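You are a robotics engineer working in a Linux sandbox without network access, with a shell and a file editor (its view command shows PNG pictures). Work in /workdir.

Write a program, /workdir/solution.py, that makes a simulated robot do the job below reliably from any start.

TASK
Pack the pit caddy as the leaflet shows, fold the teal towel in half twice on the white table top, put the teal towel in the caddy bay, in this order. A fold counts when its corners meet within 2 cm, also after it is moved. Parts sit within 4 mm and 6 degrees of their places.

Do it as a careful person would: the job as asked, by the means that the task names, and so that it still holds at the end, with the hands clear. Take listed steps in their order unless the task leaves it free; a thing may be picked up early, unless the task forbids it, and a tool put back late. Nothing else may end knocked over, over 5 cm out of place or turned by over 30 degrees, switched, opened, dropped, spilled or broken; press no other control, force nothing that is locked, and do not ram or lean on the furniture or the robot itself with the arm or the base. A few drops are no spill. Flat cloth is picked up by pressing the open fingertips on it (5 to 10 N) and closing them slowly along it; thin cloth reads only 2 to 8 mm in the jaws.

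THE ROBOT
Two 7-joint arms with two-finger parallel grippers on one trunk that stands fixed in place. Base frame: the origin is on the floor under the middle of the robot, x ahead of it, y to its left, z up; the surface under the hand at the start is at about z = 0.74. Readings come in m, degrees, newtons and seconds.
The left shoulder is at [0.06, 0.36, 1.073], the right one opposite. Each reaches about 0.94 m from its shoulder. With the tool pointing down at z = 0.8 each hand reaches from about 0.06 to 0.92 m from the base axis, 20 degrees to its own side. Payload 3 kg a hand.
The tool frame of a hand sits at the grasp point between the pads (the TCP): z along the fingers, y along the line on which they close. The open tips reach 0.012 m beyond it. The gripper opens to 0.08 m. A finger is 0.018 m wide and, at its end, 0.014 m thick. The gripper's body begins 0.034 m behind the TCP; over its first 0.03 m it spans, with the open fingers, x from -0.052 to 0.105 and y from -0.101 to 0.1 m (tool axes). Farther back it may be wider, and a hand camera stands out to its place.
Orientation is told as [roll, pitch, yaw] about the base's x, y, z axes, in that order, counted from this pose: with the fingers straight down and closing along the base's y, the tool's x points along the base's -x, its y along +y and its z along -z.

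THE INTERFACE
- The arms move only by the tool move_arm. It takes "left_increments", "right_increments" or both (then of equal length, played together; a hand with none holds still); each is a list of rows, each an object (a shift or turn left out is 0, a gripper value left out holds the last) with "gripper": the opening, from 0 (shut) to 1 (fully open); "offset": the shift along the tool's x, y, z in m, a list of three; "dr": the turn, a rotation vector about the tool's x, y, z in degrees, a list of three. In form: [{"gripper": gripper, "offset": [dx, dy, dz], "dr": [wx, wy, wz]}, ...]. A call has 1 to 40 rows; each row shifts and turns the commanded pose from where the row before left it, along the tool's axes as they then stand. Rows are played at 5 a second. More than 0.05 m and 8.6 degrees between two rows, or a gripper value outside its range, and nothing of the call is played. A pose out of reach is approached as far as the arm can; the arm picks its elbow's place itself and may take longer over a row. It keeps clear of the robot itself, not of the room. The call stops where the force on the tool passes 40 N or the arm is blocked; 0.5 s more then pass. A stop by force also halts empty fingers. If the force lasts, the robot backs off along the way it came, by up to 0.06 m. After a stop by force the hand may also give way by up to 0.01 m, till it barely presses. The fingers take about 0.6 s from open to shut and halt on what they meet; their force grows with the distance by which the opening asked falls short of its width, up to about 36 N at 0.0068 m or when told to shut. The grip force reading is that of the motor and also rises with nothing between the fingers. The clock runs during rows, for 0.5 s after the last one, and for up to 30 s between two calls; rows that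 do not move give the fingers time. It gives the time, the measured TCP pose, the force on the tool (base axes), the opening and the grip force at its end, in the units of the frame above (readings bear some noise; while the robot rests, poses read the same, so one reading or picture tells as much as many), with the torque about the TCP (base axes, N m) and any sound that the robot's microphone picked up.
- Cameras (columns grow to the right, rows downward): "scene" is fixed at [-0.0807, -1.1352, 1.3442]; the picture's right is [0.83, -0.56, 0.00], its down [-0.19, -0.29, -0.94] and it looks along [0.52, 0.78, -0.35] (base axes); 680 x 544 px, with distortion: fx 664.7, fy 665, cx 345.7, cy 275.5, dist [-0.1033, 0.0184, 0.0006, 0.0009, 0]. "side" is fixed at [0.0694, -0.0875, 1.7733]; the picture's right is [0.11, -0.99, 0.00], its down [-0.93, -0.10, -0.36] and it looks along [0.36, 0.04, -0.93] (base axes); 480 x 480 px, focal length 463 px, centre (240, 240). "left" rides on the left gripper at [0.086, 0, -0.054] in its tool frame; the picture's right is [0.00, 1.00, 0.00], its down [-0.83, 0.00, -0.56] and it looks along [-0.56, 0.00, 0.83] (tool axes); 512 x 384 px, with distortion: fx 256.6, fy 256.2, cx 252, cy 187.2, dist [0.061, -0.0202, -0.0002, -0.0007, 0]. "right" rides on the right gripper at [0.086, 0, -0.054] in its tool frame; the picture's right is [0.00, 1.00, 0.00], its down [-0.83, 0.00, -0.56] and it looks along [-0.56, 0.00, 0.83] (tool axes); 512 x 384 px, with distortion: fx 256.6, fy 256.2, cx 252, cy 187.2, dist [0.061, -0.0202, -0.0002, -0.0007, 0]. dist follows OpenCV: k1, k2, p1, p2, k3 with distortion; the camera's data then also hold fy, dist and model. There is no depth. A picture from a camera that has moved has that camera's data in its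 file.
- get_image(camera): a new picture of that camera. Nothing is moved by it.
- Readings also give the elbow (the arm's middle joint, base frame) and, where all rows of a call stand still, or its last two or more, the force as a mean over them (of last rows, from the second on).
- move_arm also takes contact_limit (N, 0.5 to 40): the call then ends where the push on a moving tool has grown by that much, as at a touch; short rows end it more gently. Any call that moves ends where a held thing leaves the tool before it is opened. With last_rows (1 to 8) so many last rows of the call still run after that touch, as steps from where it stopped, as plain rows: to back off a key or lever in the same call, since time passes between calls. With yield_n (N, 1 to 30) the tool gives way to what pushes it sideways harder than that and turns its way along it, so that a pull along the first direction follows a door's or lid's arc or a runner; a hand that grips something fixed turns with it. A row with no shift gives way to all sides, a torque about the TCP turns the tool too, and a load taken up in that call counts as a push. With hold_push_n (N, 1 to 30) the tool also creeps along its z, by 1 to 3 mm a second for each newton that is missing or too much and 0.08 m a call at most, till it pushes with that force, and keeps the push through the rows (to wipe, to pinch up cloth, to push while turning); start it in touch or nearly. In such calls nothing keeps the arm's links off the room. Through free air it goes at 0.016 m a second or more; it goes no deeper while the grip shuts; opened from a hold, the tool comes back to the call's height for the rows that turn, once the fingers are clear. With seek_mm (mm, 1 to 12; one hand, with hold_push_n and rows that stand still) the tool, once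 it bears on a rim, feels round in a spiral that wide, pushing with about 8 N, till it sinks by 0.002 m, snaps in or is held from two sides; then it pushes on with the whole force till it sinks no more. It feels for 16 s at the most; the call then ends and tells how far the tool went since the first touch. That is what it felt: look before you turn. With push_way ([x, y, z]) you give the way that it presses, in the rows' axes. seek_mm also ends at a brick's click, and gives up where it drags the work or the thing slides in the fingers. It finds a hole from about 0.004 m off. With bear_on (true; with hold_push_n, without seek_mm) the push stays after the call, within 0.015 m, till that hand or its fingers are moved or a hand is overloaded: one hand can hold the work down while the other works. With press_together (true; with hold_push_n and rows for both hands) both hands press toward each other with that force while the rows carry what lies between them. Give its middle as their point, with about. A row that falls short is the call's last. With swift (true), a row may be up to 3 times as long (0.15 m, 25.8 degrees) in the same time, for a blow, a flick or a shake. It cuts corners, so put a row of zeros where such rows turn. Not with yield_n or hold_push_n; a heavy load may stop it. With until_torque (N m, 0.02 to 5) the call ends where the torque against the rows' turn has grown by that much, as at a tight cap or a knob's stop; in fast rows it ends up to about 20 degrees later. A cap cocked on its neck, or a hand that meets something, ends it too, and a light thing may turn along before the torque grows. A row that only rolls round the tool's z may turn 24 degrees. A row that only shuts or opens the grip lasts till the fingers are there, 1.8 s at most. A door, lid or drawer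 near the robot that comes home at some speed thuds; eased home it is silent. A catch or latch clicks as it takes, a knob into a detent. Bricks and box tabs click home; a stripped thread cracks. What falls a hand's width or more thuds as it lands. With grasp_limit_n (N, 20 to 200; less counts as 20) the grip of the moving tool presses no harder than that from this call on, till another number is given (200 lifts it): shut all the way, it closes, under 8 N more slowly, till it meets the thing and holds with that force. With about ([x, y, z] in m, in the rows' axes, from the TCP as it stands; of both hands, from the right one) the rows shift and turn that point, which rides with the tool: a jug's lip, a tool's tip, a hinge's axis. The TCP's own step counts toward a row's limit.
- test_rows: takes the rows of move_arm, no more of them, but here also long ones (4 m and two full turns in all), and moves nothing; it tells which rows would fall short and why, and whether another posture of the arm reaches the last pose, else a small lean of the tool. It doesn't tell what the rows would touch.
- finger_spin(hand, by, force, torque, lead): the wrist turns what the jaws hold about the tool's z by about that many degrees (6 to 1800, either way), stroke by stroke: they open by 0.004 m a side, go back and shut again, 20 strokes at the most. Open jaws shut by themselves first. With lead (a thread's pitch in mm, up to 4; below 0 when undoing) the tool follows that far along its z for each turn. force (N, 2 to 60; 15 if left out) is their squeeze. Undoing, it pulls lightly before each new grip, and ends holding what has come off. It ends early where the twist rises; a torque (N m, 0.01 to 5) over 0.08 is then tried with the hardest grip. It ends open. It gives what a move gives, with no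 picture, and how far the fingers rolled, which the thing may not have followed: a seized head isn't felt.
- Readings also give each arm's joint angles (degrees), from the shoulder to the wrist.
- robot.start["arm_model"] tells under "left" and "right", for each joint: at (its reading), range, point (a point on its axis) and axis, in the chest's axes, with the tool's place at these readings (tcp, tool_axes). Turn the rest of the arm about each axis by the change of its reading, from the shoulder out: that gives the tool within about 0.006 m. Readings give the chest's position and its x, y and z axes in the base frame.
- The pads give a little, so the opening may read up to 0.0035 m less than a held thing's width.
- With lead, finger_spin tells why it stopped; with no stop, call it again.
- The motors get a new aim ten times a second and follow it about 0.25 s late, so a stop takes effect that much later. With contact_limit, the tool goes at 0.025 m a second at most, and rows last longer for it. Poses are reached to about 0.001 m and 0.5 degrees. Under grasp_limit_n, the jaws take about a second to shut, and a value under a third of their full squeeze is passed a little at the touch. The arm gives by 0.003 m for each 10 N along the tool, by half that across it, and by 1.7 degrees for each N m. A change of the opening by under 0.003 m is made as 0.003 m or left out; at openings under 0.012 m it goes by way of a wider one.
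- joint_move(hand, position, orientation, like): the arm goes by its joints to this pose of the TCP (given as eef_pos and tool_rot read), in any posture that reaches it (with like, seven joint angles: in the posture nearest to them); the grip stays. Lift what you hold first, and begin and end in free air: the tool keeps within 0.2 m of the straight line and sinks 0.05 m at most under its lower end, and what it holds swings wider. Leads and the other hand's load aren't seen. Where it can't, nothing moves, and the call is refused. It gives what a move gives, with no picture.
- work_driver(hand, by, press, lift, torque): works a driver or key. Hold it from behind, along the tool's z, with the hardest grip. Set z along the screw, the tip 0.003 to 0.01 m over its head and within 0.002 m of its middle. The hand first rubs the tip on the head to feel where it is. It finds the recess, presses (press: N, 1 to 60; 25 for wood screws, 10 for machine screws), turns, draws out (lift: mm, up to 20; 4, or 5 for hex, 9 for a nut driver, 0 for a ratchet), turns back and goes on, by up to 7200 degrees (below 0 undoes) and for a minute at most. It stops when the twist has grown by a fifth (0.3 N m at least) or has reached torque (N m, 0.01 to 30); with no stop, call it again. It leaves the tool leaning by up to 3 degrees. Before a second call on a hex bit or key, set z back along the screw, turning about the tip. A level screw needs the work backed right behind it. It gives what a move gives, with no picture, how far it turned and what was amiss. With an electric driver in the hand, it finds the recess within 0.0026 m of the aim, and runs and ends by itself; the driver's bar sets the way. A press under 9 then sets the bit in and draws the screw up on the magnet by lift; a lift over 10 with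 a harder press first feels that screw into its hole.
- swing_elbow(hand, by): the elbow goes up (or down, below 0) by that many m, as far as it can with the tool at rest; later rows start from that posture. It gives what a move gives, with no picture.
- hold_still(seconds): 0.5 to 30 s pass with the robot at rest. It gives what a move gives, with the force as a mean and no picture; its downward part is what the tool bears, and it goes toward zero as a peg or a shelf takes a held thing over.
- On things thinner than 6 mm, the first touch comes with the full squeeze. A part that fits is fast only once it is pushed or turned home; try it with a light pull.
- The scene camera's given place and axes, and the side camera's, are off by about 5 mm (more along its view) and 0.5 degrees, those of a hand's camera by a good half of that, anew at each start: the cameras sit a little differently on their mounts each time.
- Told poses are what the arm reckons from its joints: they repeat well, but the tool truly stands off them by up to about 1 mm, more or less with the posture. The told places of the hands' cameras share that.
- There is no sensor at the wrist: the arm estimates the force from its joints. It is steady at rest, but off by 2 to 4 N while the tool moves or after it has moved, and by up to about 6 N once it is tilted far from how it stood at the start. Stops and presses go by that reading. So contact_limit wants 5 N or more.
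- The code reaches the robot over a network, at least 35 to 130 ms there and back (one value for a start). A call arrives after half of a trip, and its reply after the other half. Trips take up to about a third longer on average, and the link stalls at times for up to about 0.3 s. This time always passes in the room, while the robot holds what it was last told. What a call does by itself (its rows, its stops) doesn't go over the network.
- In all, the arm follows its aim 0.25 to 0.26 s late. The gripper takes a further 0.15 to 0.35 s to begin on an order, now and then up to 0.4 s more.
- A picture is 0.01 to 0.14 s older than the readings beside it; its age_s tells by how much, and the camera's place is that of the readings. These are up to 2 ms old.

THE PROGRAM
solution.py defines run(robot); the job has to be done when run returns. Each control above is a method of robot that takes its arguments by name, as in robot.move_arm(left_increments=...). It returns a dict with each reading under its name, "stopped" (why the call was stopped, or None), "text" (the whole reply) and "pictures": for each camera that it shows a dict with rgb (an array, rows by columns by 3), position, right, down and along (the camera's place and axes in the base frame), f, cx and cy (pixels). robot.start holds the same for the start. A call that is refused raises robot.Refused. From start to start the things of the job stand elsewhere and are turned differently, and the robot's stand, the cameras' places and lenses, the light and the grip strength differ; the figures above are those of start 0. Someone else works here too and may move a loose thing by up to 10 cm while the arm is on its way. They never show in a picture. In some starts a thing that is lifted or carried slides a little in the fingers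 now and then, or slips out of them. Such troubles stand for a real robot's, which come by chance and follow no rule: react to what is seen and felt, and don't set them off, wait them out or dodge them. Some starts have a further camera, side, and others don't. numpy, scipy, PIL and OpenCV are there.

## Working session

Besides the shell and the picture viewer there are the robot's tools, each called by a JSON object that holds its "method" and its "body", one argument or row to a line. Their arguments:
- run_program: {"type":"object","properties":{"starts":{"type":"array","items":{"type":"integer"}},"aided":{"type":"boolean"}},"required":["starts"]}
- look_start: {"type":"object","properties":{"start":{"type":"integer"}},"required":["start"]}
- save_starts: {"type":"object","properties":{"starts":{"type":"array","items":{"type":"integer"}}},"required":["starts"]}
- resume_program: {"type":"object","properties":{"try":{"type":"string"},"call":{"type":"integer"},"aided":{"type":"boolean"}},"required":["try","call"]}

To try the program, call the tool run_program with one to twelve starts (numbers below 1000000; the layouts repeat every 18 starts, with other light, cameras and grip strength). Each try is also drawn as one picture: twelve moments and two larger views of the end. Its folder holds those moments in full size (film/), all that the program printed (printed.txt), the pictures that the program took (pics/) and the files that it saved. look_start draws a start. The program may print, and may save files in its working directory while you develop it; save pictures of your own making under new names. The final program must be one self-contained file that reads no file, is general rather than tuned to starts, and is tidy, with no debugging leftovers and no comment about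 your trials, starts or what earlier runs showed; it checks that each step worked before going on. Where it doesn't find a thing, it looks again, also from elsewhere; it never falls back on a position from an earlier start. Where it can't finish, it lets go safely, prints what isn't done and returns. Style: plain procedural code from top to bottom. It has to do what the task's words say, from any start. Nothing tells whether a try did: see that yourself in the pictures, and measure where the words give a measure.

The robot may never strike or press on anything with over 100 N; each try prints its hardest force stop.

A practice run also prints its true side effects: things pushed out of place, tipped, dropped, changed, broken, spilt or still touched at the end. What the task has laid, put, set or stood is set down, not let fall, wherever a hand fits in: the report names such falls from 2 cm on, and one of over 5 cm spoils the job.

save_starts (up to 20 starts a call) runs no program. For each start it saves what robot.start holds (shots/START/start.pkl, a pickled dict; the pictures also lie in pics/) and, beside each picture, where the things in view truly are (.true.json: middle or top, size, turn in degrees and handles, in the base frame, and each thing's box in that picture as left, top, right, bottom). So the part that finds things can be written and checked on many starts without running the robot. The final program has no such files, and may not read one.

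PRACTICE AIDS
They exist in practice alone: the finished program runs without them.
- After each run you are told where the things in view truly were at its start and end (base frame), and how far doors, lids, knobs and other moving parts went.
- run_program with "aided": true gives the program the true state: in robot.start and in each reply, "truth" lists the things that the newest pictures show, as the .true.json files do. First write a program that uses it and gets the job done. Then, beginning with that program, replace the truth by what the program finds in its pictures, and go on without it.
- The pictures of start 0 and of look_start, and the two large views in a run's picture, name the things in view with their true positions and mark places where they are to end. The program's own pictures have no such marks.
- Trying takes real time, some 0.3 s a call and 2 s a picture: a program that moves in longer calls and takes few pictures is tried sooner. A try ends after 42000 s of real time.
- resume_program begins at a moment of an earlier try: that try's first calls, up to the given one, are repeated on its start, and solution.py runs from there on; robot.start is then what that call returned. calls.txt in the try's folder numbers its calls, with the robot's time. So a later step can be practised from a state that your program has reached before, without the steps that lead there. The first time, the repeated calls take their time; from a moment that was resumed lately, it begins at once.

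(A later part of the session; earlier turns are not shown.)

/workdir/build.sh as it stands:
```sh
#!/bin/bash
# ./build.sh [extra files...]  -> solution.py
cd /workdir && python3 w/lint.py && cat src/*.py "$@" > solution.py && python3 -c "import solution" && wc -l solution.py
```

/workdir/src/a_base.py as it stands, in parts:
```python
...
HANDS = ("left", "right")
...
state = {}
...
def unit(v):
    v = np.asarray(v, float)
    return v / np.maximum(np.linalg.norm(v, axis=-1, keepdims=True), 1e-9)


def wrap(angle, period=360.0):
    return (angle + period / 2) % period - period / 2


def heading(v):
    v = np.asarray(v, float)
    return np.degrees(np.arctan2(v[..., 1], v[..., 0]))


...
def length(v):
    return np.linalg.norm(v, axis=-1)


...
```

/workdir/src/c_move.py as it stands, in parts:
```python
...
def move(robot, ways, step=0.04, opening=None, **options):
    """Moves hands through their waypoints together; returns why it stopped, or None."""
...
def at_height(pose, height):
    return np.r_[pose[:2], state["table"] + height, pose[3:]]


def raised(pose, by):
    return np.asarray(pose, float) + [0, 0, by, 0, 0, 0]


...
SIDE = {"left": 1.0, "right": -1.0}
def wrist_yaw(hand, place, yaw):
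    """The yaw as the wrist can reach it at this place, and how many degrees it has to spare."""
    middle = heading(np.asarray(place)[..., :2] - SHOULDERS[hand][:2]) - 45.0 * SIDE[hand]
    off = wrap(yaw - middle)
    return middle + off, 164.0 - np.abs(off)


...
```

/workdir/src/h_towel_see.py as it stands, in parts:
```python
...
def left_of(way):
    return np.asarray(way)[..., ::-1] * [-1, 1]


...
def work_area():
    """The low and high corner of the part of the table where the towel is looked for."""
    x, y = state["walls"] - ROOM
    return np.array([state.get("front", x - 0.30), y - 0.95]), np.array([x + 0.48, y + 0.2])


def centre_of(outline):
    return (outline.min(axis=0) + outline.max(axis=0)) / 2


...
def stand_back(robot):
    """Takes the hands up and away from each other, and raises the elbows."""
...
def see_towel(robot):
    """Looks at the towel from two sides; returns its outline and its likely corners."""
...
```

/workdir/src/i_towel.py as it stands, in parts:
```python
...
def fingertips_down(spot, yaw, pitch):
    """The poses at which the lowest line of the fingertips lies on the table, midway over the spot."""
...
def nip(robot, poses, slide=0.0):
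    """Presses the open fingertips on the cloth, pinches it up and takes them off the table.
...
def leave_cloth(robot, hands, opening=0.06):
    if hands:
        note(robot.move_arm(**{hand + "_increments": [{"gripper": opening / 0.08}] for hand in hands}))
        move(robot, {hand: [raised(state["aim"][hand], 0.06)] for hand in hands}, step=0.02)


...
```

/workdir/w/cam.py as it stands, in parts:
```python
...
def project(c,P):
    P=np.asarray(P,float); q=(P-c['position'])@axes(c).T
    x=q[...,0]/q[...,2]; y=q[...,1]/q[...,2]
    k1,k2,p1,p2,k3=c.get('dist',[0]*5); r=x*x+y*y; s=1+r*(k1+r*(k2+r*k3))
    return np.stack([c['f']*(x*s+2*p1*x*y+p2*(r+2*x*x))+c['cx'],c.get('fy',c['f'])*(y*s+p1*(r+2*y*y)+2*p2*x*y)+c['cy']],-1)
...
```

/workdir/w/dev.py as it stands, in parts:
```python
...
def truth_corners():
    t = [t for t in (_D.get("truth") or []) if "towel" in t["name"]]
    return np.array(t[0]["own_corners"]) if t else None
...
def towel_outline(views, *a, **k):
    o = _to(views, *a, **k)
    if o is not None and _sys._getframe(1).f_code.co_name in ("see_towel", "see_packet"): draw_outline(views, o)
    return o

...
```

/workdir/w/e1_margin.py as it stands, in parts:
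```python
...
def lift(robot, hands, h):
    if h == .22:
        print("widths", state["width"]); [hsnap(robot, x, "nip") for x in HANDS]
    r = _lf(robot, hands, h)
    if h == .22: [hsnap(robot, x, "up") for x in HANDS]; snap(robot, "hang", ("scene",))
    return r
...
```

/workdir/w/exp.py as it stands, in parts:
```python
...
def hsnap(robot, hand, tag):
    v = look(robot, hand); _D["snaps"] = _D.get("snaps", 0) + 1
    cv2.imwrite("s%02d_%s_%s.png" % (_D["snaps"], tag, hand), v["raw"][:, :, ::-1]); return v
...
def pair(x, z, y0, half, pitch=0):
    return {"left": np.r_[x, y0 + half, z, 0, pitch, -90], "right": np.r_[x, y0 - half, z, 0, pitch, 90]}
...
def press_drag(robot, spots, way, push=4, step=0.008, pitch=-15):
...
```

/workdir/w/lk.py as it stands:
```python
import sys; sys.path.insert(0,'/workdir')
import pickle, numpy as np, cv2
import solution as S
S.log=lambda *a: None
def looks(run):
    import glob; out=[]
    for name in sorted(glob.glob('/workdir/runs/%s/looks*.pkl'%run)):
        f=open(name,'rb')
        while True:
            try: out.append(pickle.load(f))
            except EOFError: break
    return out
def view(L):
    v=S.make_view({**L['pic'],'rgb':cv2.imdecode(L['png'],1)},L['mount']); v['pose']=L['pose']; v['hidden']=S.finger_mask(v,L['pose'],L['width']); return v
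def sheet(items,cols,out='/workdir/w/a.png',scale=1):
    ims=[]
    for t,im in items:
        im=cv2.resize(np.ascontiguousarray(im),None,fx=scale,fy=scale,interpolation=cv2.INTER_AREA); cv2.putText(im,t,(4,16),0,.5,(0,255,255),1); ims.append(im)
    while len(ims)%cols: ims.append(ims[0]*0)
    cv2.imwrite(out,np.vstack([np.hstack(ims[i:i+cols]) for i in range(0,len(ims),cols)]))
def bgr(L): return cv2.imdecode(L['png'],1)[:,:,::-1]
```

```bash
cd /workdir; cd w; python3 t17.py $(ls ../runs | grep -E '^06[14]_') 2>&1 | cut -c1-170
```

```text
start1 511 miss [3. 2.] far [238. 238. 233. 239. 240.] gaps [ 2. 14.] stray 5.3 [395. 135. 394. 132.] [2. 1. 7. 4.]
start1 609 miss [6. 3.] far [233. 232. 236. 242. 242.] gaps [ 4. 11.] stray 6.4 [393. 132. 397. 134.] [1. 1. 7. 9.]
start11 655 miss [8. 9.] far [253. 259. 238. 240. 241.] gaps [10.  5.] stray 7.6 [389. 129. 394. 132.] [ 7. 11.  2.  0.]
start12 581 miss [6. 8.] far [248. 249. 250. 248. 254.] gaps [ 8. 21.] stray 6.0 [391. 133. 386. 128.] [3. 1. 6. 9.]
061_start13 731 none
061_start14 645 none
start15 603 miss [2. 6.] far [261. 251. 236. 221. 213.] gaps [13.  8.] stray 3.3 [394. 135. 395. 137.] [4. 2. 1. 3.]
start17 622 miss [8. 5.] far [188. 232. 214. 226. 227.] gaps [11. 23.] stray 7.7 [394. 136. 396. 133.] [1. 3. 8. 9.]
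start17 779 miss [7. 5.] far [238. 236. 223. 210. 207.] gaps [2. 4.] stray 5.5 [394. 133. 394. 134.] [4. 3. 8. 8.]
start18 582 miss [5. 6.] far [279. 277. 272. 274. 275.] gaps [37. 10.] stray 12.5 [389. 131. 392. 139.] [15.  5. 10.  3.]
start18 639 miss [ 6. 10.] far [256. 247. 228. 227. 224.] gaps [22. 12.] stray 10.6 [394. 138. 391. 133.] [ 1.  2.  8. 13.]
start18 855 miss [11.  6.] far [265. 266. 261. 265. 270.] gaps [11. 14.] stray 7.4 [396. 136. 397. 135.] [2. 4. 9. 7.]
start20 462 miss [4. 5.] far [274. 270. 244. 249. 228.] gaps [16. 15.] stray 6.9 [396. 127. 394. 131.] [10.  4.  0.  2.]
061_start20 606 none
start20 745 miss [2. 1.] far [222. 230. 247. 257. 262.] gaps [12. 26.] stray 8.0 [391. 129. 394. 132.] [ 6. 10.  2.  1.]
start9 593 miss [5. 6.] far [220. 220. 226. 223. 220.] gaps [ 9. 18.] stray 8.3 [396. 134. 397. 131.] [ 0.  1.  9. 11.]
start21 534 miss [7. 7.] far [227. 227. 222. 215. 220.] gaps [12. 18.] stray 6.4 [399. 135. 390. 134.] [9. 8. 1. 2.]
start21 660 miss [9. 6.] far [213. 206. 215. 225. 231.] gaps [9. 7.] stray 8.6 [390. 132. 393. 138.] [ 1.  1. 12.  8.]
start22 467 miss [5. 8.] far [217. 220. 220. 218. 219.] gaps [ 8. 13.] stray 8.5 [393. 135. 395. 127.] [1. 1. 9. 8.]
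start22 646 miss [4. 7.] far [212. 216. 227. 246. 252.] gaps [21. 19.] stray 11.6 [392. 129. 403. 130.] [ 2.  2. 14. 12.]
start22 836 miss [7. 4.] far [239. 223. 224. 225. 222.] gaps [13. 12.] stray 7.4 [391. 131. 393. 134.] [ 4.  8.  8. 10.]
start23 736 miss [7. 7.] far [265. 250. 243. 243. 249.] gaps [12. 19.] stray 7.1 [397. 133. 393. 133.] [7. 9. 1. 2.]
start23 810 miss [8. 5.] far [231. 232. 224. 229. 234.] gaps [5. 7.] stray 6.2 [395. 132. 393. 133.] [0. 2. 7. 6.]
start23 1058 miss [2. 2.] far [260. 261. 266. 269. 271.] gaps [13. 14.] stray 4.6 [388. 138. 394. 134.] [0. 3. 5. 5.]
start24 596 miss [7. 5.] far [225. 225. 215. 213. 224.] gaps [5. 2.] stray 4.3 [382. 135. 393. 139.] [6. 4. 0. 1.]
start26 804 miss [6. 4.] far [225. 229. 224. 221. 220.] gaps [ 7. 14.] stray 4.9 [392. 133. 396. 135.] [4. 5. 0. 1.]
start26 1142 miss [12.  6.] far [258. 247. 232. 230. 234.] gaps [27.  9.] stray 6.7 [388. 131. 391. 133.] [9. 4. 1. 1.]
start27 487 miss [7. 9.] far [225. 223. 220. 215. 211.] gaps [ 8. 17.] stray 5.4 [396. 132. 393. 132.] [1. 1. 8. 7.]
start27 664 miss [3. 5.] far [235. 230. 227. 235. 236.] gaps [ 9. 13.] stray 4.9 [395. 133. 396. 134.] [7. 6. 2. 5.]
start27 739 miss [9. 3.] far [206. 212. 225. 231. 230.] gaps [ 4. 11.] stray 5.9 [397. 133. 392. 137.] [2. 3. 8. 7.]
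start27 860 miss [6. 6.] far [219. 223. 232. 238. 238.] gaps [ 4. 15.] stray 6.0 [395. 131. 393. 137.] [1. 1. 8. 9.]
start28 947 miss [3. 9.] far [223. 224. 225. 227. 235.] gaps [17. 17.] stray 7.6 [392. 130. 390. 137.] [ 3.  1.  6. 11.]
start32 718 miss [8. 6.] far [262. 246. 233. 234. 239.] gaps [3. 5.] stray 5.9 [393. 136. 393. 137.] [8. 8. 1. 2.]
start32 902 miss [3. 6.] far [219. 219. 229. 246. 254.] gaps [12.  9.] stray 8.6 [391. 135. 400. 137.] [ 1.  0.  7. 12.]
start32 975 miss [5. 8.] far [242. 236. 229. 222. 228.] gaps [ 9. 14.] stray 6.5 [401. 135. 388. 133.] [9. 9. 2. 8.]
start33 615 miss [10.  9.] far [256. 259. 262. 263. 230.] gaps [13. 21.] stray 9.7 [389. 128. 391. 134.] [ 5.  1. 14.  8.]
start34 472 miss [6. 6.] far [239. 238. 236. 261. 273.] gaps [31. 49.] stray 16.2 [397. 148. 406. 123.] [ 5.  5. 18. 22.]
start34 785 miss [ 9. 13.] far [225. 217. 220. 232. 239.] gaps [28. 31.] stray 7.6 [392. 136. 393. 130.] [ 6.  2. 10.  9.]
start7 684 miss [4. 7.] far [223. 222. 218. 211. 209.] gaps [ 5. 16.] stray 6.1 [396. 135. 393. 132.] [2. 2. 5. 8.]
start7 966 miss [8. 7.] far [254. 236. 235. 239. 236.] gaps [ 7. 29.] stray 5.4 [394. 136. 392. 133.] [2. 1. 7. 6.]
```

```bash
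cd /workdir/w; cat > t19.py <<'E'
from lk import *
def tcs(L): return np.array([t for t in L['truth'] if 'towel' in t['name']][0]['own_corners'])
rows=[]
for run in sys.argv[1:]:
    A=looks(run)
    see=[(a,b) for a,b in zip(A,A[1:]) if a['by']==b['by'] in('<listcomp>','see_towel') and a['hand']=='left' and b['hand']=='right']
    for L in [l for l in A if l['by']=='fold_along' and l['hand']=='left']:
        before=[p for p in see if p[1]['n']<L['n']][-1]; after=[p for p in see if p[0]['n']>L['n']]
        if not after or after[0][0]['state']['folds']!=1: continue
        after=after[0]; w0=before[0]['state']['way']; w=after[0]['state']['way']
        try: b=tcs(before[1]); t=tcs(after[1])
        except IndexError: continue
        out=[]
        for i,j in ((0,1),(2,3)):
            top,bot=(i,j) if b[i,:2]@w<b[j,:2]@w else (j,i)
            # the half on the trailing side
            end=np.sign((t[i,:2]-t[:,:2].mean(0))@S.left_of(w)); d=t[top]-t[bot]
            out.append((end,-d[:2]@w*1000,d[:2]@S.left_of(w)*1000,(t[top,2]-.74)*1000,(t[bot,2]-.74)*1000))
        out.sort(); held = w0 is not None and w0@w<0
        print('%-8s %4d'%(run[4:],L['n']),'top=held ' if held else 'top=clean',' back',np.round([o[1] for o in out]),' lat',np.round([o[2] for o in out]),' ztop',np.round([o[3] for o in out]),' zbot',np.round([o[4] for o in out]), 'turn %.0f'%S.wrap(S.heading(w)-S.heading(b[0,:2]-b[1,:2]+b[3,:2]-b[2,:2]),180))
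E
python3 t19.py $(ls ../runs | grep -E '^(059|061|064)_') 2>&1 | sort -k3,3 | cut -c1-150
```

```text
start1    511 top=clean  back [1. 7.]  lat [ 1. -3.]  ztop [ 9. 14.]  zbot [7. 2.] turn 41
start1    609 top=clean  back [-1.  7.]  lat [-3. -6.]  ztop [8. 7.]  zbot [6. 1.] turn 39
start11   655 top=clean  back [ 4. 10.]  lat [ 3. -3.]  ztop [1. 4.]  zbot [1. 4.] turn 22
start12   581 top=clean  back [20.  7.]  lat [-8.  4.]  ztop [1. 3.]  zbot [1. 1.] turn 25
start13   464 top=clean  back [4. 5.]  lat [3. 2.]  ztop [4. 2.]  zbot [1. 1.] turn 32
start13   731 top=clean  back [ 7. -9.]  lat [11.  8.]  ztop [5. 3.]  zbot [3. 3.] turn 23
start14   645 top=clean  back [ 18. -36.]  lat [  5. -15.]  ztop [3. 3.]  zbot [4. 4.] turn -24
start15   603 top=clean  back [4. 6.]  lat [-6. -6.]  ztop [ 6. 11.]  zbot [1. 1.] turn 23
start17   622 top=clean  back [6. 7.]  lat [ 9. 22.]  ztop [ 1. 10.]  zbot [ 1. 11.] turn 53
start17   779 top=clean  back [2. 3.]  lat [ 1. -3.]  ztop [2. 1.]  zbot [1. 1.] turn 28
start18   582 top=clean  back [-9. 26.]  lat [ 2. -1.]  ztop [12. 28.]  zbot [13.  1.] turn 16
start18   639 top=clean  back [-10.  12.]  lat [13. -0.]  ztop [16.  1.]  zbot [1. 1.] turn 32
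start18   855 top=clean  back [ 2. -2.]  lat [ -1. -14.]  ztop [12.  3.]  zbot [1. 3.] turn 9
start20   462 top=clean  back [10. 11.]  lat [-11. -11.]  ztop [1. 1.]  zbot [1. 1.] turn -0
start20   606 top=clean  back [  4. -11.]  lat [ -9. -37.]  ztop [ 3. 24.]  zbot [1. 1.] turn 14
start20   745 top=clean  back [-0. 12.]  lat [-16.   0.]  ztop [21.  1.]  zbot [1. 2.] turn 40
start21   534 top=clean  back [-17.   8.]  lat [-6. -9.]  ztop [7. 3.]  zbot [3. 1.] turn -1
start21   660 top=clean  back [-1.  8.]  lat [ 3. -3.]  ztop [7. 1.]  zbot [1. 1.] turn 2
start22   467 top=clean  back [8. 4.]  lat [10.  6.]  ztop [1. 1.]  zbot [1. 1.] turn -20
start22   646 top=clean  back [-16.  19.]  lat [-10.  -9.]  ztop [1. 1.]  zbot [4. 1.] turn -35
start22   836 top=clean  back [ -3. -10.]  lat [7. 8.]  ztop [10.  1.]  zbot [1. 1.] turn -34
start23   736 top=clean  back [-1.  1.]  lat [ -8. -14.]  ztop [10. 13.]  zbot [1. 1.] turn 5
start23   810 top=clean  back [2. 5.]  lat [-3. -3.]  ztop [6. 1.]  zbot [1. 1.] turn -10
start23  1058 top=clean  back [10.  8.]  lat [6. 9.]  ztop [7. 8.]  zbot [1. 1.] turn -25
start24   596 top=clean  back [4. 1.]  lat [ 3. -2.]  ztop [7. 2.]  zbot [6. 1.] turn -5
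start26   804 top=clean  back [-0.  5.]  lat [2. 4.]  ztop [15. 12.]  zbot [1. 9.] turn 9
start26  1142 top=clean  back [  5. -26.]  lat [ 8. -4.]  ztop [2. 9.]  zbot [2. 1.] turn 10
start27   487 top=clean  back [-2.  8.]  lat [ 6. -1.]  ztop [18.  3.]  zbot [2. 1.] turn -9
start27   664 top=clean  back [ 6. 11.]  lat [-5. -5.]  ztop [6. 5.]  zbot [3. 1.] turn 59
start27   739 top=clean  back [5. 2.]  lat [ 0. -4.]  ztop [11.  1.]  zbot [1. 1.] turn -12
start27   860 top=clean  back [2. 4.]  lat [ 5. -1.]  ztop [15.  1.]  zbot [1. 1.] turn -10
start28   947 top=clean  back [ 2. 16.]  lat [10.  5.]  ztop [14. 14.]  zbot [ 1. 13.] turn -1
start3    449 top=clean  back [ 3. -1.]  lat [-5. -3.]  ztop [ 2. 12.]  zbot [1. 1.] turn 4
start3    503 top=clean  back [-6.  7.]  lat [ 2. -3.]  ztop [17.  3.]  zbot [1. 1.] turn 5
start32   718 top=clean  back [5. 2.]  lat [ 1. -2.]  ztop [1. 2.]  zbot [1. 1.] turn -9
start32   902 top=clean  back [9. 1.]  lat [8. 8.]  ztop [ 1. 11.]  zbot [1. 6.] turn 7
start32   975 top=clean  back [ 0. -5.]  lat [14.  8.]  ztop [3. 5.]  zbot [1. 4.] turn 2
start33   615 top=clean  back [  3. -17.]  lat [13. 13.]  ztop [2. 1.]  zbot [1. 1.] turn -26
start34   472 top=clean  back [-22.  44.]  lat [-21. -20.]  ztop [1. 1.]  zbot [1. 1.] turn -13
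start34   785 top=clean  back [-16.  20.]  lat [18. 24.]  ztop [15.  1.]  zbot [1. 1.] turn 12
start5    639 top=clean  back [-2.  7.]  lat [-1. -3.]  ztop [13. 10.]  zbot [4. 1.] turn 48
start6    455 top=clean  back [12.  3.]  lat [-13. -12.]  ztop [5. 6.]  zbot [1. 1.] turn 10
start6    553 top=clean  back [  6. -16.]  lat [ 9. 10.]  ztop [5. 1.]  zbot [10.  1.] turn -36
start7    684 top=clean  back [1. 3.]  lat [6. 1.]  ztop [16.  5.]  zbot [1. 1.] turn 2
start7    966 top=clean  back [ 6. 23.]  lat [-3. 17.]  ztop [2. 8.]  zbot [1. 1.] turn -28
start8    531 top=clean  back [10.  3.]  lat [ 4. -2.]  ztop [4. 1.]  zbot [1. 1.] turn -38
start9    593 top=clean  back [13.  4.]  lat [8. 7.]  ztop [14.  2.]  zbot [4. 1.] turn 30
```

```bash
cd /workdir/w; cat > t20.py <<'E'
from lk import *
def tcs(L): return np.array([t for t in L['truth'] if 'towel' in t['name']][0]['own_corners'])
def img(pair,w,size=(.46,.36),res=.0012):
    t=tcs(pair[1]); S.state.update(pair[0]['state']); vs=[view(l) for l in pair]; o=S.towel_outline(vs,*S.work_area()); mid=S.centre_of(o)
    a,b=np.meshgrid(np.arange(size[0]/2,-size[0]/2,-res),np.arange(size[1]/2,-size[1]/2,-res))
    P=np.dstack([mid+a[...,None]*S.left_of(w)+b[...,None]*w,0*a+.742])
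    ims=[]
    for v in vs:
        uv=S.project(v,P).astype(np.float32); ims.append(cv2.remap(v['rgb'],uv[...,0],uv[...,1],cv2.INTER_CUBIC))
    d=[S.length(P[...,:2]-v['at'][:2])+10*(i.sum(2)==0) for v,i in zip(vs,ims)]
    im=np.where((d[0]<d[1])[...,None],ims[0],ims[1]); im=np.uint8(255*np.clip(im[:,:,::-1]*1.3,0,1)**.9).copy()
    for p in t: cv2.circle(im,(int((size[0]/2-(p[:2]-mid)@S.left_of(w))/res),int((size[1]/2-(p[:2]-mid)@w)/res)),2,(255,0,255),1)
    return im
if __name__=='__main__':
  items=[[],[]]
  for arg in sys.argv[1:]:
    run,n=arg.split('@'); n=int(n); A=looks(run)
    see=[(a,b) for a,b in zip(A,A[1:]) if a['by']==b['by'] in('<listcomp>','see_towel') and a['hand']=='left' and b['hand']=='right']
    before=[p for p in see if p[1]['n']<n][-1]; after=[p for p in see if p[0]['n']>n][0]; w=after[0]['state']['way']
    items[0].append((arg,img(before,w))); items[1].append((arg,img(after,w)))
  sheet(items[0]+items[1],len(items[0]))
E
python3 t20.py 061_start20@462 064_start22@467 064_start32@975 064_start23@736
```

```text
(no output)
```

View /workdir/w/a.png

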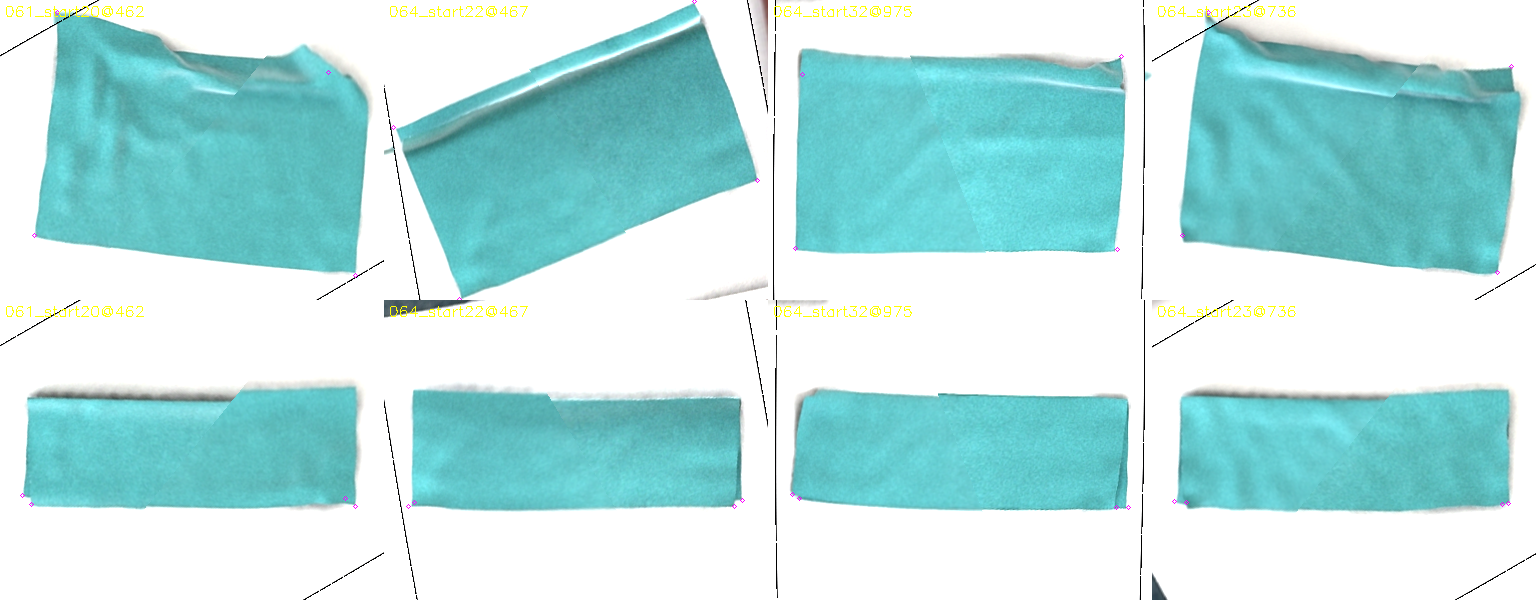

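```bash
cd /workdir/w; cat > t19.py <<'E'
from lk import *
def tcs(L): return np.array([t for t in L['truth'] if 'towel' in t['name']][0]['own_corners'])
rows=[]
for run in sys.argv[1:]:
    A=looks(run)
    see=[(a,b) for a,b in zip(A,A[1:]) if a['by']==b['by'] in('<listcomp>','see_towel') and a['hand']=='left' and b['hand']=='right']
    for L in [l for l in A if l['by']=='fold_along' and l['hand']=='left']:
        before=[p for p in see if p[1]['n']<L['n']][-1]; after=[p for p in see if p[0]['n']>L['n']]
        if not after or after[0][0]['state']['folds']!=1: continue
        after=after[0]; w=after[0]['state']['way']
        try: b=tcs(before[1]); t=tcs(after[1])
        except IndexError: continue
        out=[]; tops=[]
        for i,j in ((0,1),(2,3)):
            top,bot=(i,j) if b[i,:2]@w<b[j,:2]@w else (j,i); tops.append(b[top,:2])
            end=np.sign((t[i,:2]-t[:,:2].mean(0))@S.left_of(w)); d=t[top]-t[bot]
            out.append((end,-d[:2]@w*1000,d[:2]@S.left_of(w)*1000,(t[top,2]-.74)*1000,(t[bot,2]-.74)*1000,(b[top,2]-.74)*1000))
        out.sort(); out=np.array(out)
        S.state.update(before[0]['state']); o=S.towel_outline([view(l) for l in before],*S.work_area())
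        e=S.unit(tops[1]-tops[0]); e*=np.sign(e@S.left_of(w)); n=-S.left_of(e); m=np.mean(tops,0); al,dp=(o-m)@e,(o-m)@n
        k=(dp<.05)&(abs(al)<.17); base=np.polyfit(al[k],dp[k],1)[0]
        sh=[np.degrees(np.polyfit(dp[k],al[k],1)[0]+base) for k in [(dp>.02)&(dp<.17)&(s*al>0) for s in (-1,1)]]
        R=[l for l in A if l['n']==L['n']+1][0]; skew=S.wrap(S.heading(L['pose'][:2]-R['pose'][:2])-S.heading(e),180)-np.degrees(base)
        rows.append([*sh,skew,out[:,2].mean(),out[1,1]-out[0,1],out[:,1].mean()])
        print('%-8s %4d'%(run[4:],L['n']),'shear',np.round(sh,1),'skew %.1f'%skew,' back',np.round(out[:,1]),' lat',np.round(out[:,2]),' ztop',np.round(out[:,5]),np.round(out[:,3]))
R=np.array(rows); np.save('t19.npy',R)
X=np.c_[R[:,:2].mean(1),R[:,4],np.ones(len(R))]; c=np.linalg.lstsq(X,R[:,3],rcond=None)[0]; print(c,R[:,3].std(),(R[:,3]-X@c).std())
E
python3 t19.py $(ls ../runs | grep -E '^(059|061|064)_') 2>&1 | cut -c1-150
```

```text
start13   464 shear [-2.4 -2.7] skew -0.2  back [4. 5.]  lat [3. 2.]  ztop [1. 1.] [4. 2.]
start3    449 shear [3.  2.2] skew 0.1  back [ 3. -1.]  lat [-5. -3.]  ztop [1. 3.] [ 2. 12.]
start3    503 shear [1.3 1.3] skew -1.5  back [-6.  7.]  lat [ 2. -3.]  ztop [14.  3.] [17.  3.]
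start5    639 shear [1.  0.3] skew -1.3  back [-2.  7.]  lat [-1. -3.]  ztop [11.  9.] [13. 10.]
start6    455 shear [ 3.8 -3.5] skew 0.7  back [12.  3.]  lat [-13. -12.]  ztop [6. 3.] [5. 6.]
start6    553 shear [-0.8 -2. ] skew 1.2  back [  6. -16.]  lat [ 9. 10.]  ztop [3. 1.] [5. 1.]
start8    531 shear [ 0.4 -0.7] skew 0.6  back [10.  3.]  lat [ 4. -2.]  ztop [3. 1.] [4. 1.]
start1    511 shear [-1.8 -1.8] skew 0.6  back [1. 7.]  lat [ 1. -3.]  ztop [ 7. 11.] [ 9. 14.]
start1    609 shear [0.4 0.7] skew -1.4  back [-1.  7.]  lat [-3. -6.]  ztop [7. 7.] [8. 7.]
start11   655 shear [-0.3  1.8] skew -0.9  back [ 4. 10.]  lat [ 3. -3.]  ztop [1. 1.] [1. 4.]
start12   581 shear [ 0.2 -2.2] skew 0.6  back [20.  7.]  lat [-8.  4.]  ztop [1. 3.] [1. 3.]
start13   731 shear [ 1.7 -8.3] skew 1.6  back [ 7. -9.]  lat [11.  8.]  ztop [2. 2.] [5. 3.]
start14   645 shear [ 3.4 -0.4] skew 5.2  back [ 18. -36.]  lat [  5. -15.]  ztop [10.  1.] [3. 3.]
start15   603 shear [-1.5 -1.1] skew 1.1  back [4. 6.]  lat [-6. -6.]  ztop [ 2. 10.] [ 6. 11.]
start17   622 shear [-0.1 -3.9] skew 0.0  back [6. 7.]  lat [ 9. 22.]  ztop [1. 1.] [ 1. 10.]
start17   779 shear [ 0.9 -1.1] skew -0.1  back [2. 3.]  lat [ 1. -3.]  ztop [1. 1.] [2. 1.]
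start18   582 shear [-0.9 -1.2] skew 0.3  back [-9. 26.]  lat [ 2. -1.]  ztop [11.  2.] [12. 28.]
start18   639 shear [-0.7  0.2] skew -6.4  back [-10.  12.]  lat [13. -0.]  ztop [14.  1.] [16.  1.]
start18   855 shear [1.2 2. ] skew -2.0  back [ 2. -2.]  lat [ -1. -14.]  ztop [11.  1.] [12.  3.]
start20   462 shear [ 1.9 -0.5] skew 0.6  back [10. 11.]  lat [-11. -11.]  ztop [6. 1.] [1. 1.]
start20   606 shear [ 1.8 -1.1] skew 6.0  back [  4. -11.]  lat [ -9. -37.]  ztop [ 1. 23.] [ 3. 24.]
start20   745 shear [ 1.3 -2. ] skew -0.3  back [-0. 12.]  lat [-16.   0.]  ztop [8. 1.] [21.  1.]
start9    593 shear [-2.4 -0.2] skew -0.4  back [13.  4.]  lat [8. 7.]  ztop [11.  1.] [14.  2.]
start21   534 shear [0.8 1.6] skew -0.5  back [-17.   8.]  lat [-6. -9.]  ztop [11.  1.] [7. 3.]
start21   660 shear [0.7 1.4] skew -1.1  back [-1.  8.]  lat [ 3. -3.]  ztop [5. 1.] [7. 1.]
start22   467 shear [-2.4 -0.2] skew 0.7  back [8. 4.]  lat [10.  6.]  ztop [1. 1.] [1. 1.]
start22   646 shear [1.5 0.3] skew -1.5  back [-16.  19.]  lat [-10.  -9.]  ztop [1. 1.] [1. 1.]
start22   836 shear [-1.   0.9] skew -0.1  back [ -3. -10.]  lat [7. 8.]  ztop [8. 1.] [10.  1.]
start23   736 shear [-0.7  0.6] skew -0.3  back [-1.  1.]  lat [ -8. -14.]  ztop [12. 11.] [10. 13.]
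start23   810 shear [0.3 0.7] skew -0.2  back [2. 5.]  lat [-3. -3.]  ztop [7. 1.] [6. 1.]
start23  1058 shear [-2.4 -1.4] skew 1.0  back [10.  8.]  lat [6. 9.]  ztop [5. 6.] [7. 8.]
start24   596 shear [0.4 1.4] skew 0.3  back [4. 1.]  lat [ 3. -2.]  ztop [1. 1.] [7. 2.]
start26   804 shear [2.6 0.6] skew -1.2  back [-0.  5.]  lat [2. 4.]  ztop [13.  1.] [15. 12.]
start26  1142 shear [-0.9  2.5] skew 1.2  back [  5. -26.]  lat [ 8. -4.]  ztop [1. 7.] [2. 9.]
start27   487 shear [-2.4 -1.2] skew -1.9  back [-2.  8.]  lat [ 6. -1.]  ztop [17.  1.] [18.  3.]
start27   664 shear [ 1.8 -4.5] skew -0.7  back [ 6. 11.]  lat [-5. -5.]  ztop [1. 4.] [6. 5.]
start27   739 shear [0.5 0.9] skew -0.2  back [5. 2.]  lat [ 0. -4.]  ztop [8. 1.] [11.  1.]
start27   860 shear [0.2 0.2] skew -0.6  back [2. 4.]  lat [ 5. -1.]  ztop [13.  1.] [15.  1.]
start28   947 shear [-0.1 -2.1] skew -1.8  back [ 2. 16.]  lat [10.  5.]  ztop [10.  7.] [14. 14.]
start32   718 shear [1.6 0.5] skew -0.7  back [5. 2.]  lat [ 1. -2.]  ztop [1. 1.] [1. 2.]
start32   902 shear [-0.9  0.1] skew -0.5  back [9. 1.]  lat [8. 8.]  ztop [1. 7.] [ 1. 11.]
start32   975 shear [-1.8 -1.1] skew -0.0  back [ 0. -5.]  lat [14.  8.]  ztop [1. 1.] [3. 5.]
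start33   615 shear [ 3.2 -4.4] skew 1.1  back [  3. -17.]  lat [13. 13.]  ztop [1. 1.] [2. 1.]
start34   472 shear [1.  0.5] skew -1.5  back [-22.  44.]  lat [-21. -20.]  ztop [1. 1.] [1. 1.]
start34   785 shear [-2.2 -1.5] skew -0.7  back [-16.  20.]  lat [18. 24.]  ztop [14.  1.] [15.  1.]
start7    684 shear [-1.6 -0.5] skew -1.0  back [1. 3.]  lat [6. 1.]  ztop [15.  4.] [16.  5.]
start7    966 shear [ 1.6 -0.9] skew 2.2  back [ 6. 23.]  lat [-3. 17.]  ztop [1. 5.] [2. 8.]
[-3.4183 -0.0672 -0.3143] 8.510835121121064 7.225760806741085
```

```bash
cd /workdir; for a in 064_start34:469:500 064_start21:531:556 064_start26:1139:1165; do IFS=: read r s e <<< "$a"; echo == $r; awk -v s=$s -v e=$e '$1>=s && $1<=e' runs/$r/log.txt | grep -v -E "SWING|in_reach" | cut -c1-200; done; cd w; python3 t20.py 064_start34@472 064_start21@534 064_start26@1142 064_start22@646
```

```text
== 064_start34
 469  680.8 TRUE [ 0.603  0.203  0.741  0.334  0.181  0.748  0.394 -0.191  0.741  0.613 -0.19   0.741] [0.27  0.377 0.219 0.393 0.446 0.464]
 469  680.8 clean_edge -> [[ 0.6104 -0.1907], [0.6066 0.1997]] 
 469  680.8 > fold_along  [ 0.6104 -0.1907] [0.6066 0.1997]
 472  684.3  edge_near view472l [0.4751 0.1984] [-0.0098  1.    ] -> [0.4751 0.1984] 
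 472  684.3  edge_near view472l [0.6069 0.1697] [1.     0.0098] -> [0.6049 0.1697] 
 473  684.3  edge_near view473r [ 0.4789 -0.192 ] [ 0.0098 -1.    ] -> [ 0.479  -0.1965] 
 473  684.3  edge_near view473r [ 0.6101 -0.1607] [1.     0.0098] -> [ 0.6081 -0.1608] 
 475  685.8   move None [] [l, [0.4738 0.1924 0.7579], [-1.2 -1.3 -0.3], 0.0499]
 476  687.3   move None [] [l, [0.4749 0.1914 0.7565], [-0.7 -2.8  6.5], 0.002, [ 0.24 -0.29  0.02], [  0.4  12.  -89.5]]
 477  693.0  nip  left [  0.4737   0.1927   0.7536   0.      12.     -89.4376] -> True {left:0.002,right:0.0499} 
 479  695.1   move None [] [r, [ 0.4774 -0.1789  0.7586], [-0.8 -0.5  0.6], 0.0499]
 480  696.6   move None [] [r, [ 0.4771 -0.1797  0.7555], [-6.8 -8.  25.1], 0, [ 0.19  0.35 -0.13], [ -0.4 -14.9  90.8]]
 481  702.1  nip  right [  0.4774  -0.179    0.7539   0.     -15.      90.5624] -> False {left:0.002,right:0} 
 485  705.5   move None [] [r, [ 0.4772 -0.1797  0.7588], [-0.7 -1.4  1.1], 0.0499]
 486  707.1   move None [] [r, [ 0.4768 -0.18    0.7564], [ 0.4 -0.5  1.3], 0.0023, [ 0.07  0.04 -0.06], [  0.  -15.1  90.7]]
 487  713.4  nip  right [  0.4774  -0.179    0.7539   0.     -15.      90.5624] -> True {left:0.002,right:0.0023} 
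 489  715.9   move None [] [l, [0.4744 0.2006 0.9252], [-0.2 -3.1 -2. ], 0.002] [r, [ 0.4771 -0.1869  0.9249], [-0.7  0.8 -0.7], 0.0023]
 490  717.8  pull_taut  0.389 -> 0.3796 
 494  726.3  lay_down -> True [-0.9848  0.1736] [   0.5     0.18    0.77   -0.05   12.05 -100.07] [  0.43  -0.19   0.77   0.08 -14.92  79.95] 
 496  729.2 fold_along -> True 
== 064_start21
 534  853.8  edge_near view534l [0.576  0.2397] [0.0019 1.    ] -> [0.576  0.2402] 
 534  853.8  edge_near view534l [0.4445 0.21  ] [-1.      0.0019] -> [0.4465 0.21  ] 
 535  853.8  edge_near view535r [ 0.5753 -0.1502] [-0.0019 -1.    ] -> [ 0.5753 -0.1522] 
 535  853.8  edge_near view535r [ 0.4438 -0.1199] [-1.      0.0019] -> [ 0.4448 -0.1199] 
 537  855.4   move None [] [l, [0.5776 0.2226 0.7587], [ 0.3  0.4 -0.6], 0.05]
 538  857.0   move None [] [l, [0.5791 0.2221 0.7563], [ 0.6 -0.3  6.3], 0.0024, [-0.22 -0.11  0.1 ], [  0.  -14.8 -90.3]]
 539  865.0  nip  left [  0.5774   0.2226   0.7539   0.     -15.     -90.1117] -> True {left:0.0024,right:0.0496} 
 541  866.4   move None [] [r, [ 0.5759 -0.1354  0.7593], [-0.9 -1.   0. ], 0.0496]
 542  868.0   move None [] [r, [ 0.5774 -0.1348  0.756 ], [ 0.5 -2.7  6.2], 0.0031, [-0.13 -0.01 -0.17], [  0.  -15.1  89.6]]
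 543  878.4  nip  right [  0.576   -0.1346   0.7539   0.     -15.      89.8883] -> True {left:0.0024,right:0.0027} 
 545  881.0   STOP stopped in row 4 (left hand): touch; the commanded pose now lies on the row's line, as far along as the tool got [] [l, [0.5773 0.2271 0.9253], [-0.3 -1.9 -1.6], 0.0024] [r, [ 0.575
 546  883.2  pull_taut  0.389 -> 0.3598 
 549  889.8  lay_down -> True [1. 0.] [  0.62   0.2    0.77  -0.02 -15.   -90.02] [  0.62  -0.16   0.77   0.   -14.95  90.05] 
 551  892.8 fold_along -> True 
== 064_start26
1142 1816.7  edge_near view1142l [0.5502 0.1902] [0.0058 1.    ] -> [0.5502 0.1927] 
1142 1816.7  edge_near view1142l [0.4185 0.1609] [-1.      0.0058] -> [0.4195 0.1609] 
1143 1816.7  edge_near view1143r [ 0.5479 -0.1937] [-0.0058 -1.    ] -> [ 0.5479 -0.2012] 
1143 1816.7  edge_near view1143r [ 0.4166 -0.1629] [-1.      0.0058] -> [ 0.4181 -0.1629] 
1145 1818.2   move None [] [l, [0.55   0.1749 0.759 ], [-0.6  0.   0.7], 0.0499]
1146 1819.7   move None [] [l, [0.5504 0.175  0.7565], [-1.1 -0.8  3. ], 0.0023, [-0.04  0.14  0.01], [  0.  -15.  -90.7]]
1147 1827.4  nip  left [  0.5508   0.1751   0.7539   0.     -15.     -90.3307] -> True {left:0.0023,right:0.0499} 
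1149 1828.7   move None [] [r, [ 0.5495 -0.1836  0.7593], [-0.3  1.2  0.8], 0.0499]
1150 1830.3   move None [] [r, [ 0.5499 -0.1835  0.7561], [ 0.6 -0.4  5.3], 0.0023, [-0.14 -0.09 -0.28], [ -0.4 -14.9  89.5]]
1151 1837.4  nip  right [  0.5491  -0.1836   0.7539   0.     -15.      89.6693] -> True {left:0.0023,right:0.0023} 
1153 1839.9   STOP stopped in row 4 (left hand): touch; the commanded pose now lies on the row's line, as far along as the tool got [] [l, [0.5509 0.1828 0.9243], [ 0.2 -4.7  0.3], 0.0023] [r, [ 0.548
1154 1842.1  pull_taut  0.389 -> 0.3662 
1158 1850.0  lay_down -> True [0.9848 0.1736] [  0.56   0.17   0.77  -0.1  -15.02 -79.93] [  0.62  -0.19   0.77   0.   -15.02  99.95] 
1160 1853.3 fold_along -> True 
```

View /workdir/w/a.png

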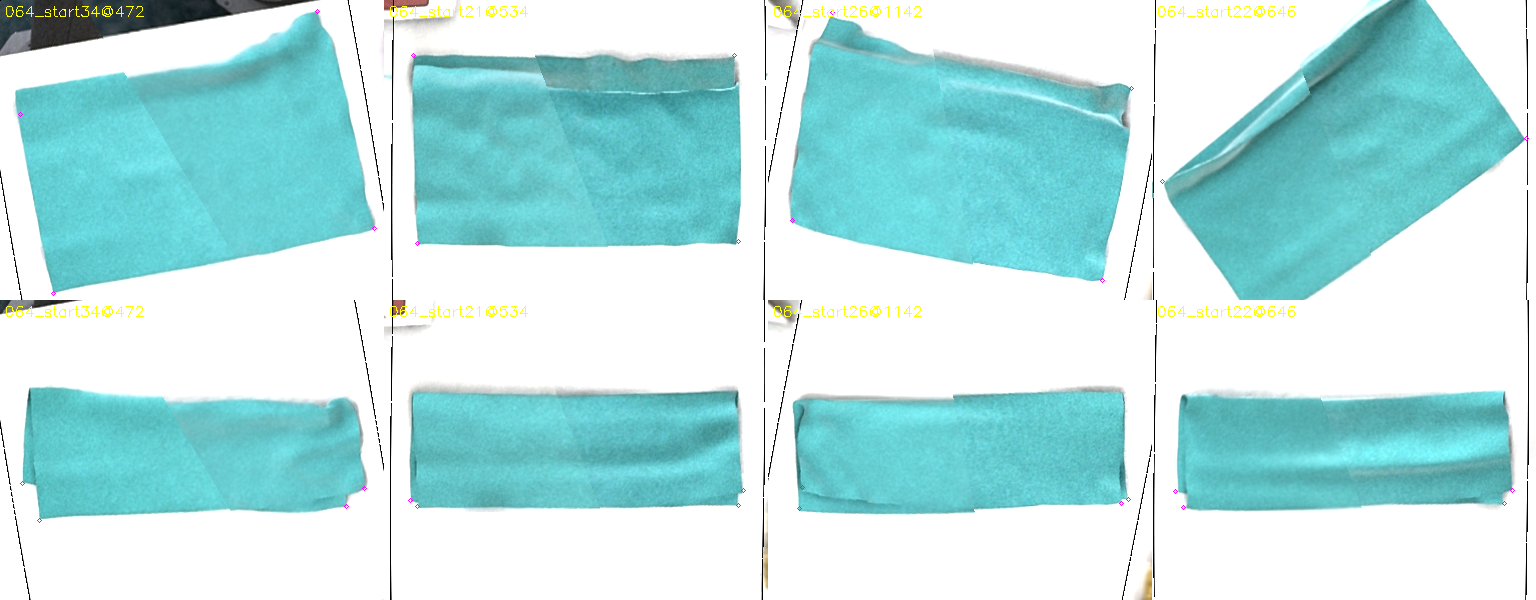

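```bash
cd /workdir
cat > w/e1.py <<'E'

CKPT = 127
def tc(robot):
    robot.get_image(camera="scene"); return truth_corners()
def hem_poses(c, ks, overlap, W, pitch=-15, inside=.012):
    ks = sorted(ks, key=lambda k: -c[k][1]); e = unit((c[ks[0]] - c[ks[1]])[:2]); out = left_of(e); out *= np.sign(out @ (c[ks[0]] - c.mean(0))[:2])
    poses = {}
    for h, k in zip(HANDS, ks):
        spot = c[k][:2] - SIDE[h] * e * inside - out * (overlap + W / 2)
        poses[h] = fingertips_down(spot, wrist_yaw(h, spot, heading(-SIDE[h] * e))[0], pitch)
    return poses, dict(zip(HANDS, ks)), out
def rel(robot, ks, out):
    c = tc(robot); return [np.round(np.r_[(c[k] - state["pose"][h][:3])[:2] @ out, c[k][2] - state["pose"][h][2]] * 1000) for h, k in ks.items()]
def trial(robot, ks, overlap, W):
    c = tc(robot); poses, ks, out = hem_poses(c, ks, overlap, W)
    move(robot, {h: [raised(p, .06)] for h, p in poses.items()}, opening=W)
    nip(robot, poses); w = dict(state["width"])
    lift(robot, HANDS, .09); r = rel(robot, ks, out); hsnap(robot, "right", "up")
    move(robot, {h: [raised(p, .006) + np.r_[out * .025, 0, 0, 0, 0]] for h, p in poses.items()}, step=.014)
    leave_cloth(robot, HANDS); d = tc(robot); hsnap(robot, "right", "after")
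    print(overlap, W, ks, "z0", [round((c[k][2] - .74) * 1000) for k in ks.values()], "w", list(w.values()), "tip", r, "after", [np.round(np.r_[(d[k] - c[k])[:2] @ out, d[k][2] - .74, length(d[k] - d[k ^ 1])] * 1000) for k in ks.values()])
def experiment(robot):
    state.update(way=state["_way"], folds=state["_folds"])
    stand_back(robot); c = tc(robot)
    e = unit((c[3] - c[0])[:2]); n = -left_of(e)
    press_drag(robot, {"left": c[3, :2] - .015 * e - .002 * n, "right": c[0, :2] + .015 * e - .002 * n}, -n * .075)
    move(robot, {h: [at_height(state["aim"][h], .12)] for h in HANDS}); c = tc(robot); print(c)
    for ks, overlap, W in (((1, 2), -.004, .04), ((0, 3), -.004, .04), ((1, 2), .004, .04), ((0, 3), .004, .04), ((1, 2), -.004, .03), ((0, 3), -.004, .03)):
        trial(robot, ks, overlap, W)
    see_towel(robot)
E
./build.sh w/dev.py w/exp.py w/e1.py | tail -1; cat w/show.sh
```

```text
2388 solution.py
#!/bin/bash
# show.sh [cols] [scale] [glob]: log + montage of the newest run
d=$(ls -d /workdir/runs/* | tail -1); cd $d; echo $d; cut -c1-${W:-420} log.txt | tail -${N:-40}
python3 /workdir/w/mont.py /workdir/w/a.png ${1:-3} ${2:-0.8} ${3:-s??_*.png}
```

{"method": "resume_program", "body": {
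  "try": "064_start27",
  "call": 484,
  "aided": true
}}

```text
start 27: the program ran to its end; ended at 926 s after 133 calls; force stops 8, the hardest at 132 N; side effects: none; picture: runs/068_start27/film.png
truly, at the start (base frame, m): white dish wheel middle [0.271, 0.147, 0.752], turned -86.0 degrees; white dish wheel middle [0.394, 0.13, 0.752], turned -109.0 degrees; white dish wheel middle [0.595, 0.062, 0.752], turned -1.0 degrees; white dish wheel middle [0.485, 0.068, 0.752], turned -14.0 degrees; red oil bottle middle [0.324, 0.05, 0.784], turned 107.0 degrees; yellow oil bottle middle [0.343, -0.082, 0.784], turned -135.0 degrees; green oil bottle middle [0.599, 0.227, 0.784], turned -31.0 degrees; purple oil bottle middle [0.398, 0.052, 0.784], turned -70.0 degrees; short race pack middle [0.519, -0.044, 0.788], turned -52.0 degrees; short race pack middle [0.424, -0.026, 0.788], turned -128.0 degrees; teal towel middle [0.687, -0.143, 0.761], its own corners [[0.659, -0.113, 0.741], [0.605, -0.196, 0.743], [0.79, -0.18, 0.741], [0.752, -0.027, 0.754]], 25% lying open; white table top top [0.55, -0.1, 0.74], turned -90.0 degrees; caddy bay top [0.358, 0.33, 0.744], turned -90.0 degrees; pit caddy middle [0.41, 0.33, 0.799], turned -90.0 degrees; leaflet middle [0.736, 0.327, 0.873], turned -90.0 degrees
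truly, at the end (base frame, m): white dish wheel middle [0.503, 0.42, 0.806], turned -84.0 degrees; white dish wheel middle [0.504, 0.42, 0.831], turned 104.0 degrees; white dish wheel middle [0.503, 0.42, 0.781], turned 160.0 degrees; white dish wheel middle [0.503, 0.42, 0.756], turned -143.0 degrees; red oil bottle middle [0.477, 0.36, 0.788], turned 37.0 degrees; yellow oil bottle middle [0.529, 0.361, 0.788], turned 171.0 degrees; green oil bottle middle [0.478, 0.23, 0.788], turned 9.0 degrees; purple oil bottle middle [0.531, 0.231, 0.788], turned -103.0 degrees; short race pack middle [0.504, 0.274, 0.792], turned -90.0 degrees; short race pack middle [0.504, 0.316, 0.792], turned -90.0 degrees; teal towel middle [0.402, -0.108, 0.742], its own corners [[0.312, -0.316, 0.756], [0.57, -0.271, 0.741], [0.491, 0.106, 0.75], [0.244, 0.046, 0.748]], 96% lying open; white table top top [0.55, -0.1, 0.74], turned -90.0 degrees; caddy bay top [0.358, 0.331, 0.744], turned -90.0 degrees; pit caddy middle [0.41, 0.332, 0.799], turned -90.0 degrees; yellow club t-shirt middle [0.425, -0.458, 0.776], its own corners (two of the hem, then the upper outer ends) [[0.346, -0.458, 0.742], [0.417, -0.447, 0.742], [0.472, -0.55, 0.741], [0.37, -0.375, 0.741]], the middle of its top edge [0.506, -0.47, 0.745], 19% lying open; folded yellow club t-shirt middle [0.405, -0.735, 0.771], turned -89.0 degrees
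[[ 0.337 -0.3    0.742]
 [ 0.61  -0.255  0.741]
 [ 0.541  0.123  0.757]
 [ 0.272  0.086  0.741]]
-0.004 0.04 {'left': 2, 'right': 1} z0 [17, 1] w [0.0025, 0.0025] tip [array([  1., -16.]), array([  0., -14.])] after [array([ 17.,   5., 269.]), array([ 27.,   3., 268.])]
-0.004 0.04 {'left': 3, 'right': 0} z0 [1, 2] w [0.0025, 0.0025] tip [array([  1., -14.]), array([  0., -14.])] after [array([ 21.,   1., 252.]), array([ 22.,   1., 253.])]
0.004 0.04 {'left': 2, 'right': 1} z0 [3, 1] w [0.0, 0.0] tip [array([ 24., -87.]), array([ 24., -89.])] after [array([  0.,   3., 252.]), array([  1.,   1., 254.])]
0.004 0.04 {'left': 3, 'right': 0} z0 [1, 1] w [0.0028, 0.0048] tip [array([ 25., -30.]), array([ 13., -31.])] after [array([ 24.,   1., 231.]), array([ 40.,   7., 245.])]
-0.004 0.03 {'left': 2, 'right': 1} z0 [4, 1] w [0.0, 0.0014] tip [array([ 29., -78.]), array([  0., -17.])] after [array([ 20.,  11., 253.]), array([ 24.,   1., 267.])]
-0.004 0.03 {'left': 3, 'right': 0} z0 [8, 9] w [0.0025, 0.0011] tip [array([13., -5.]), array([ 1., -9.])] after [array([  3.,   6., 251.]), array([  5.,  15., 266.])]
```

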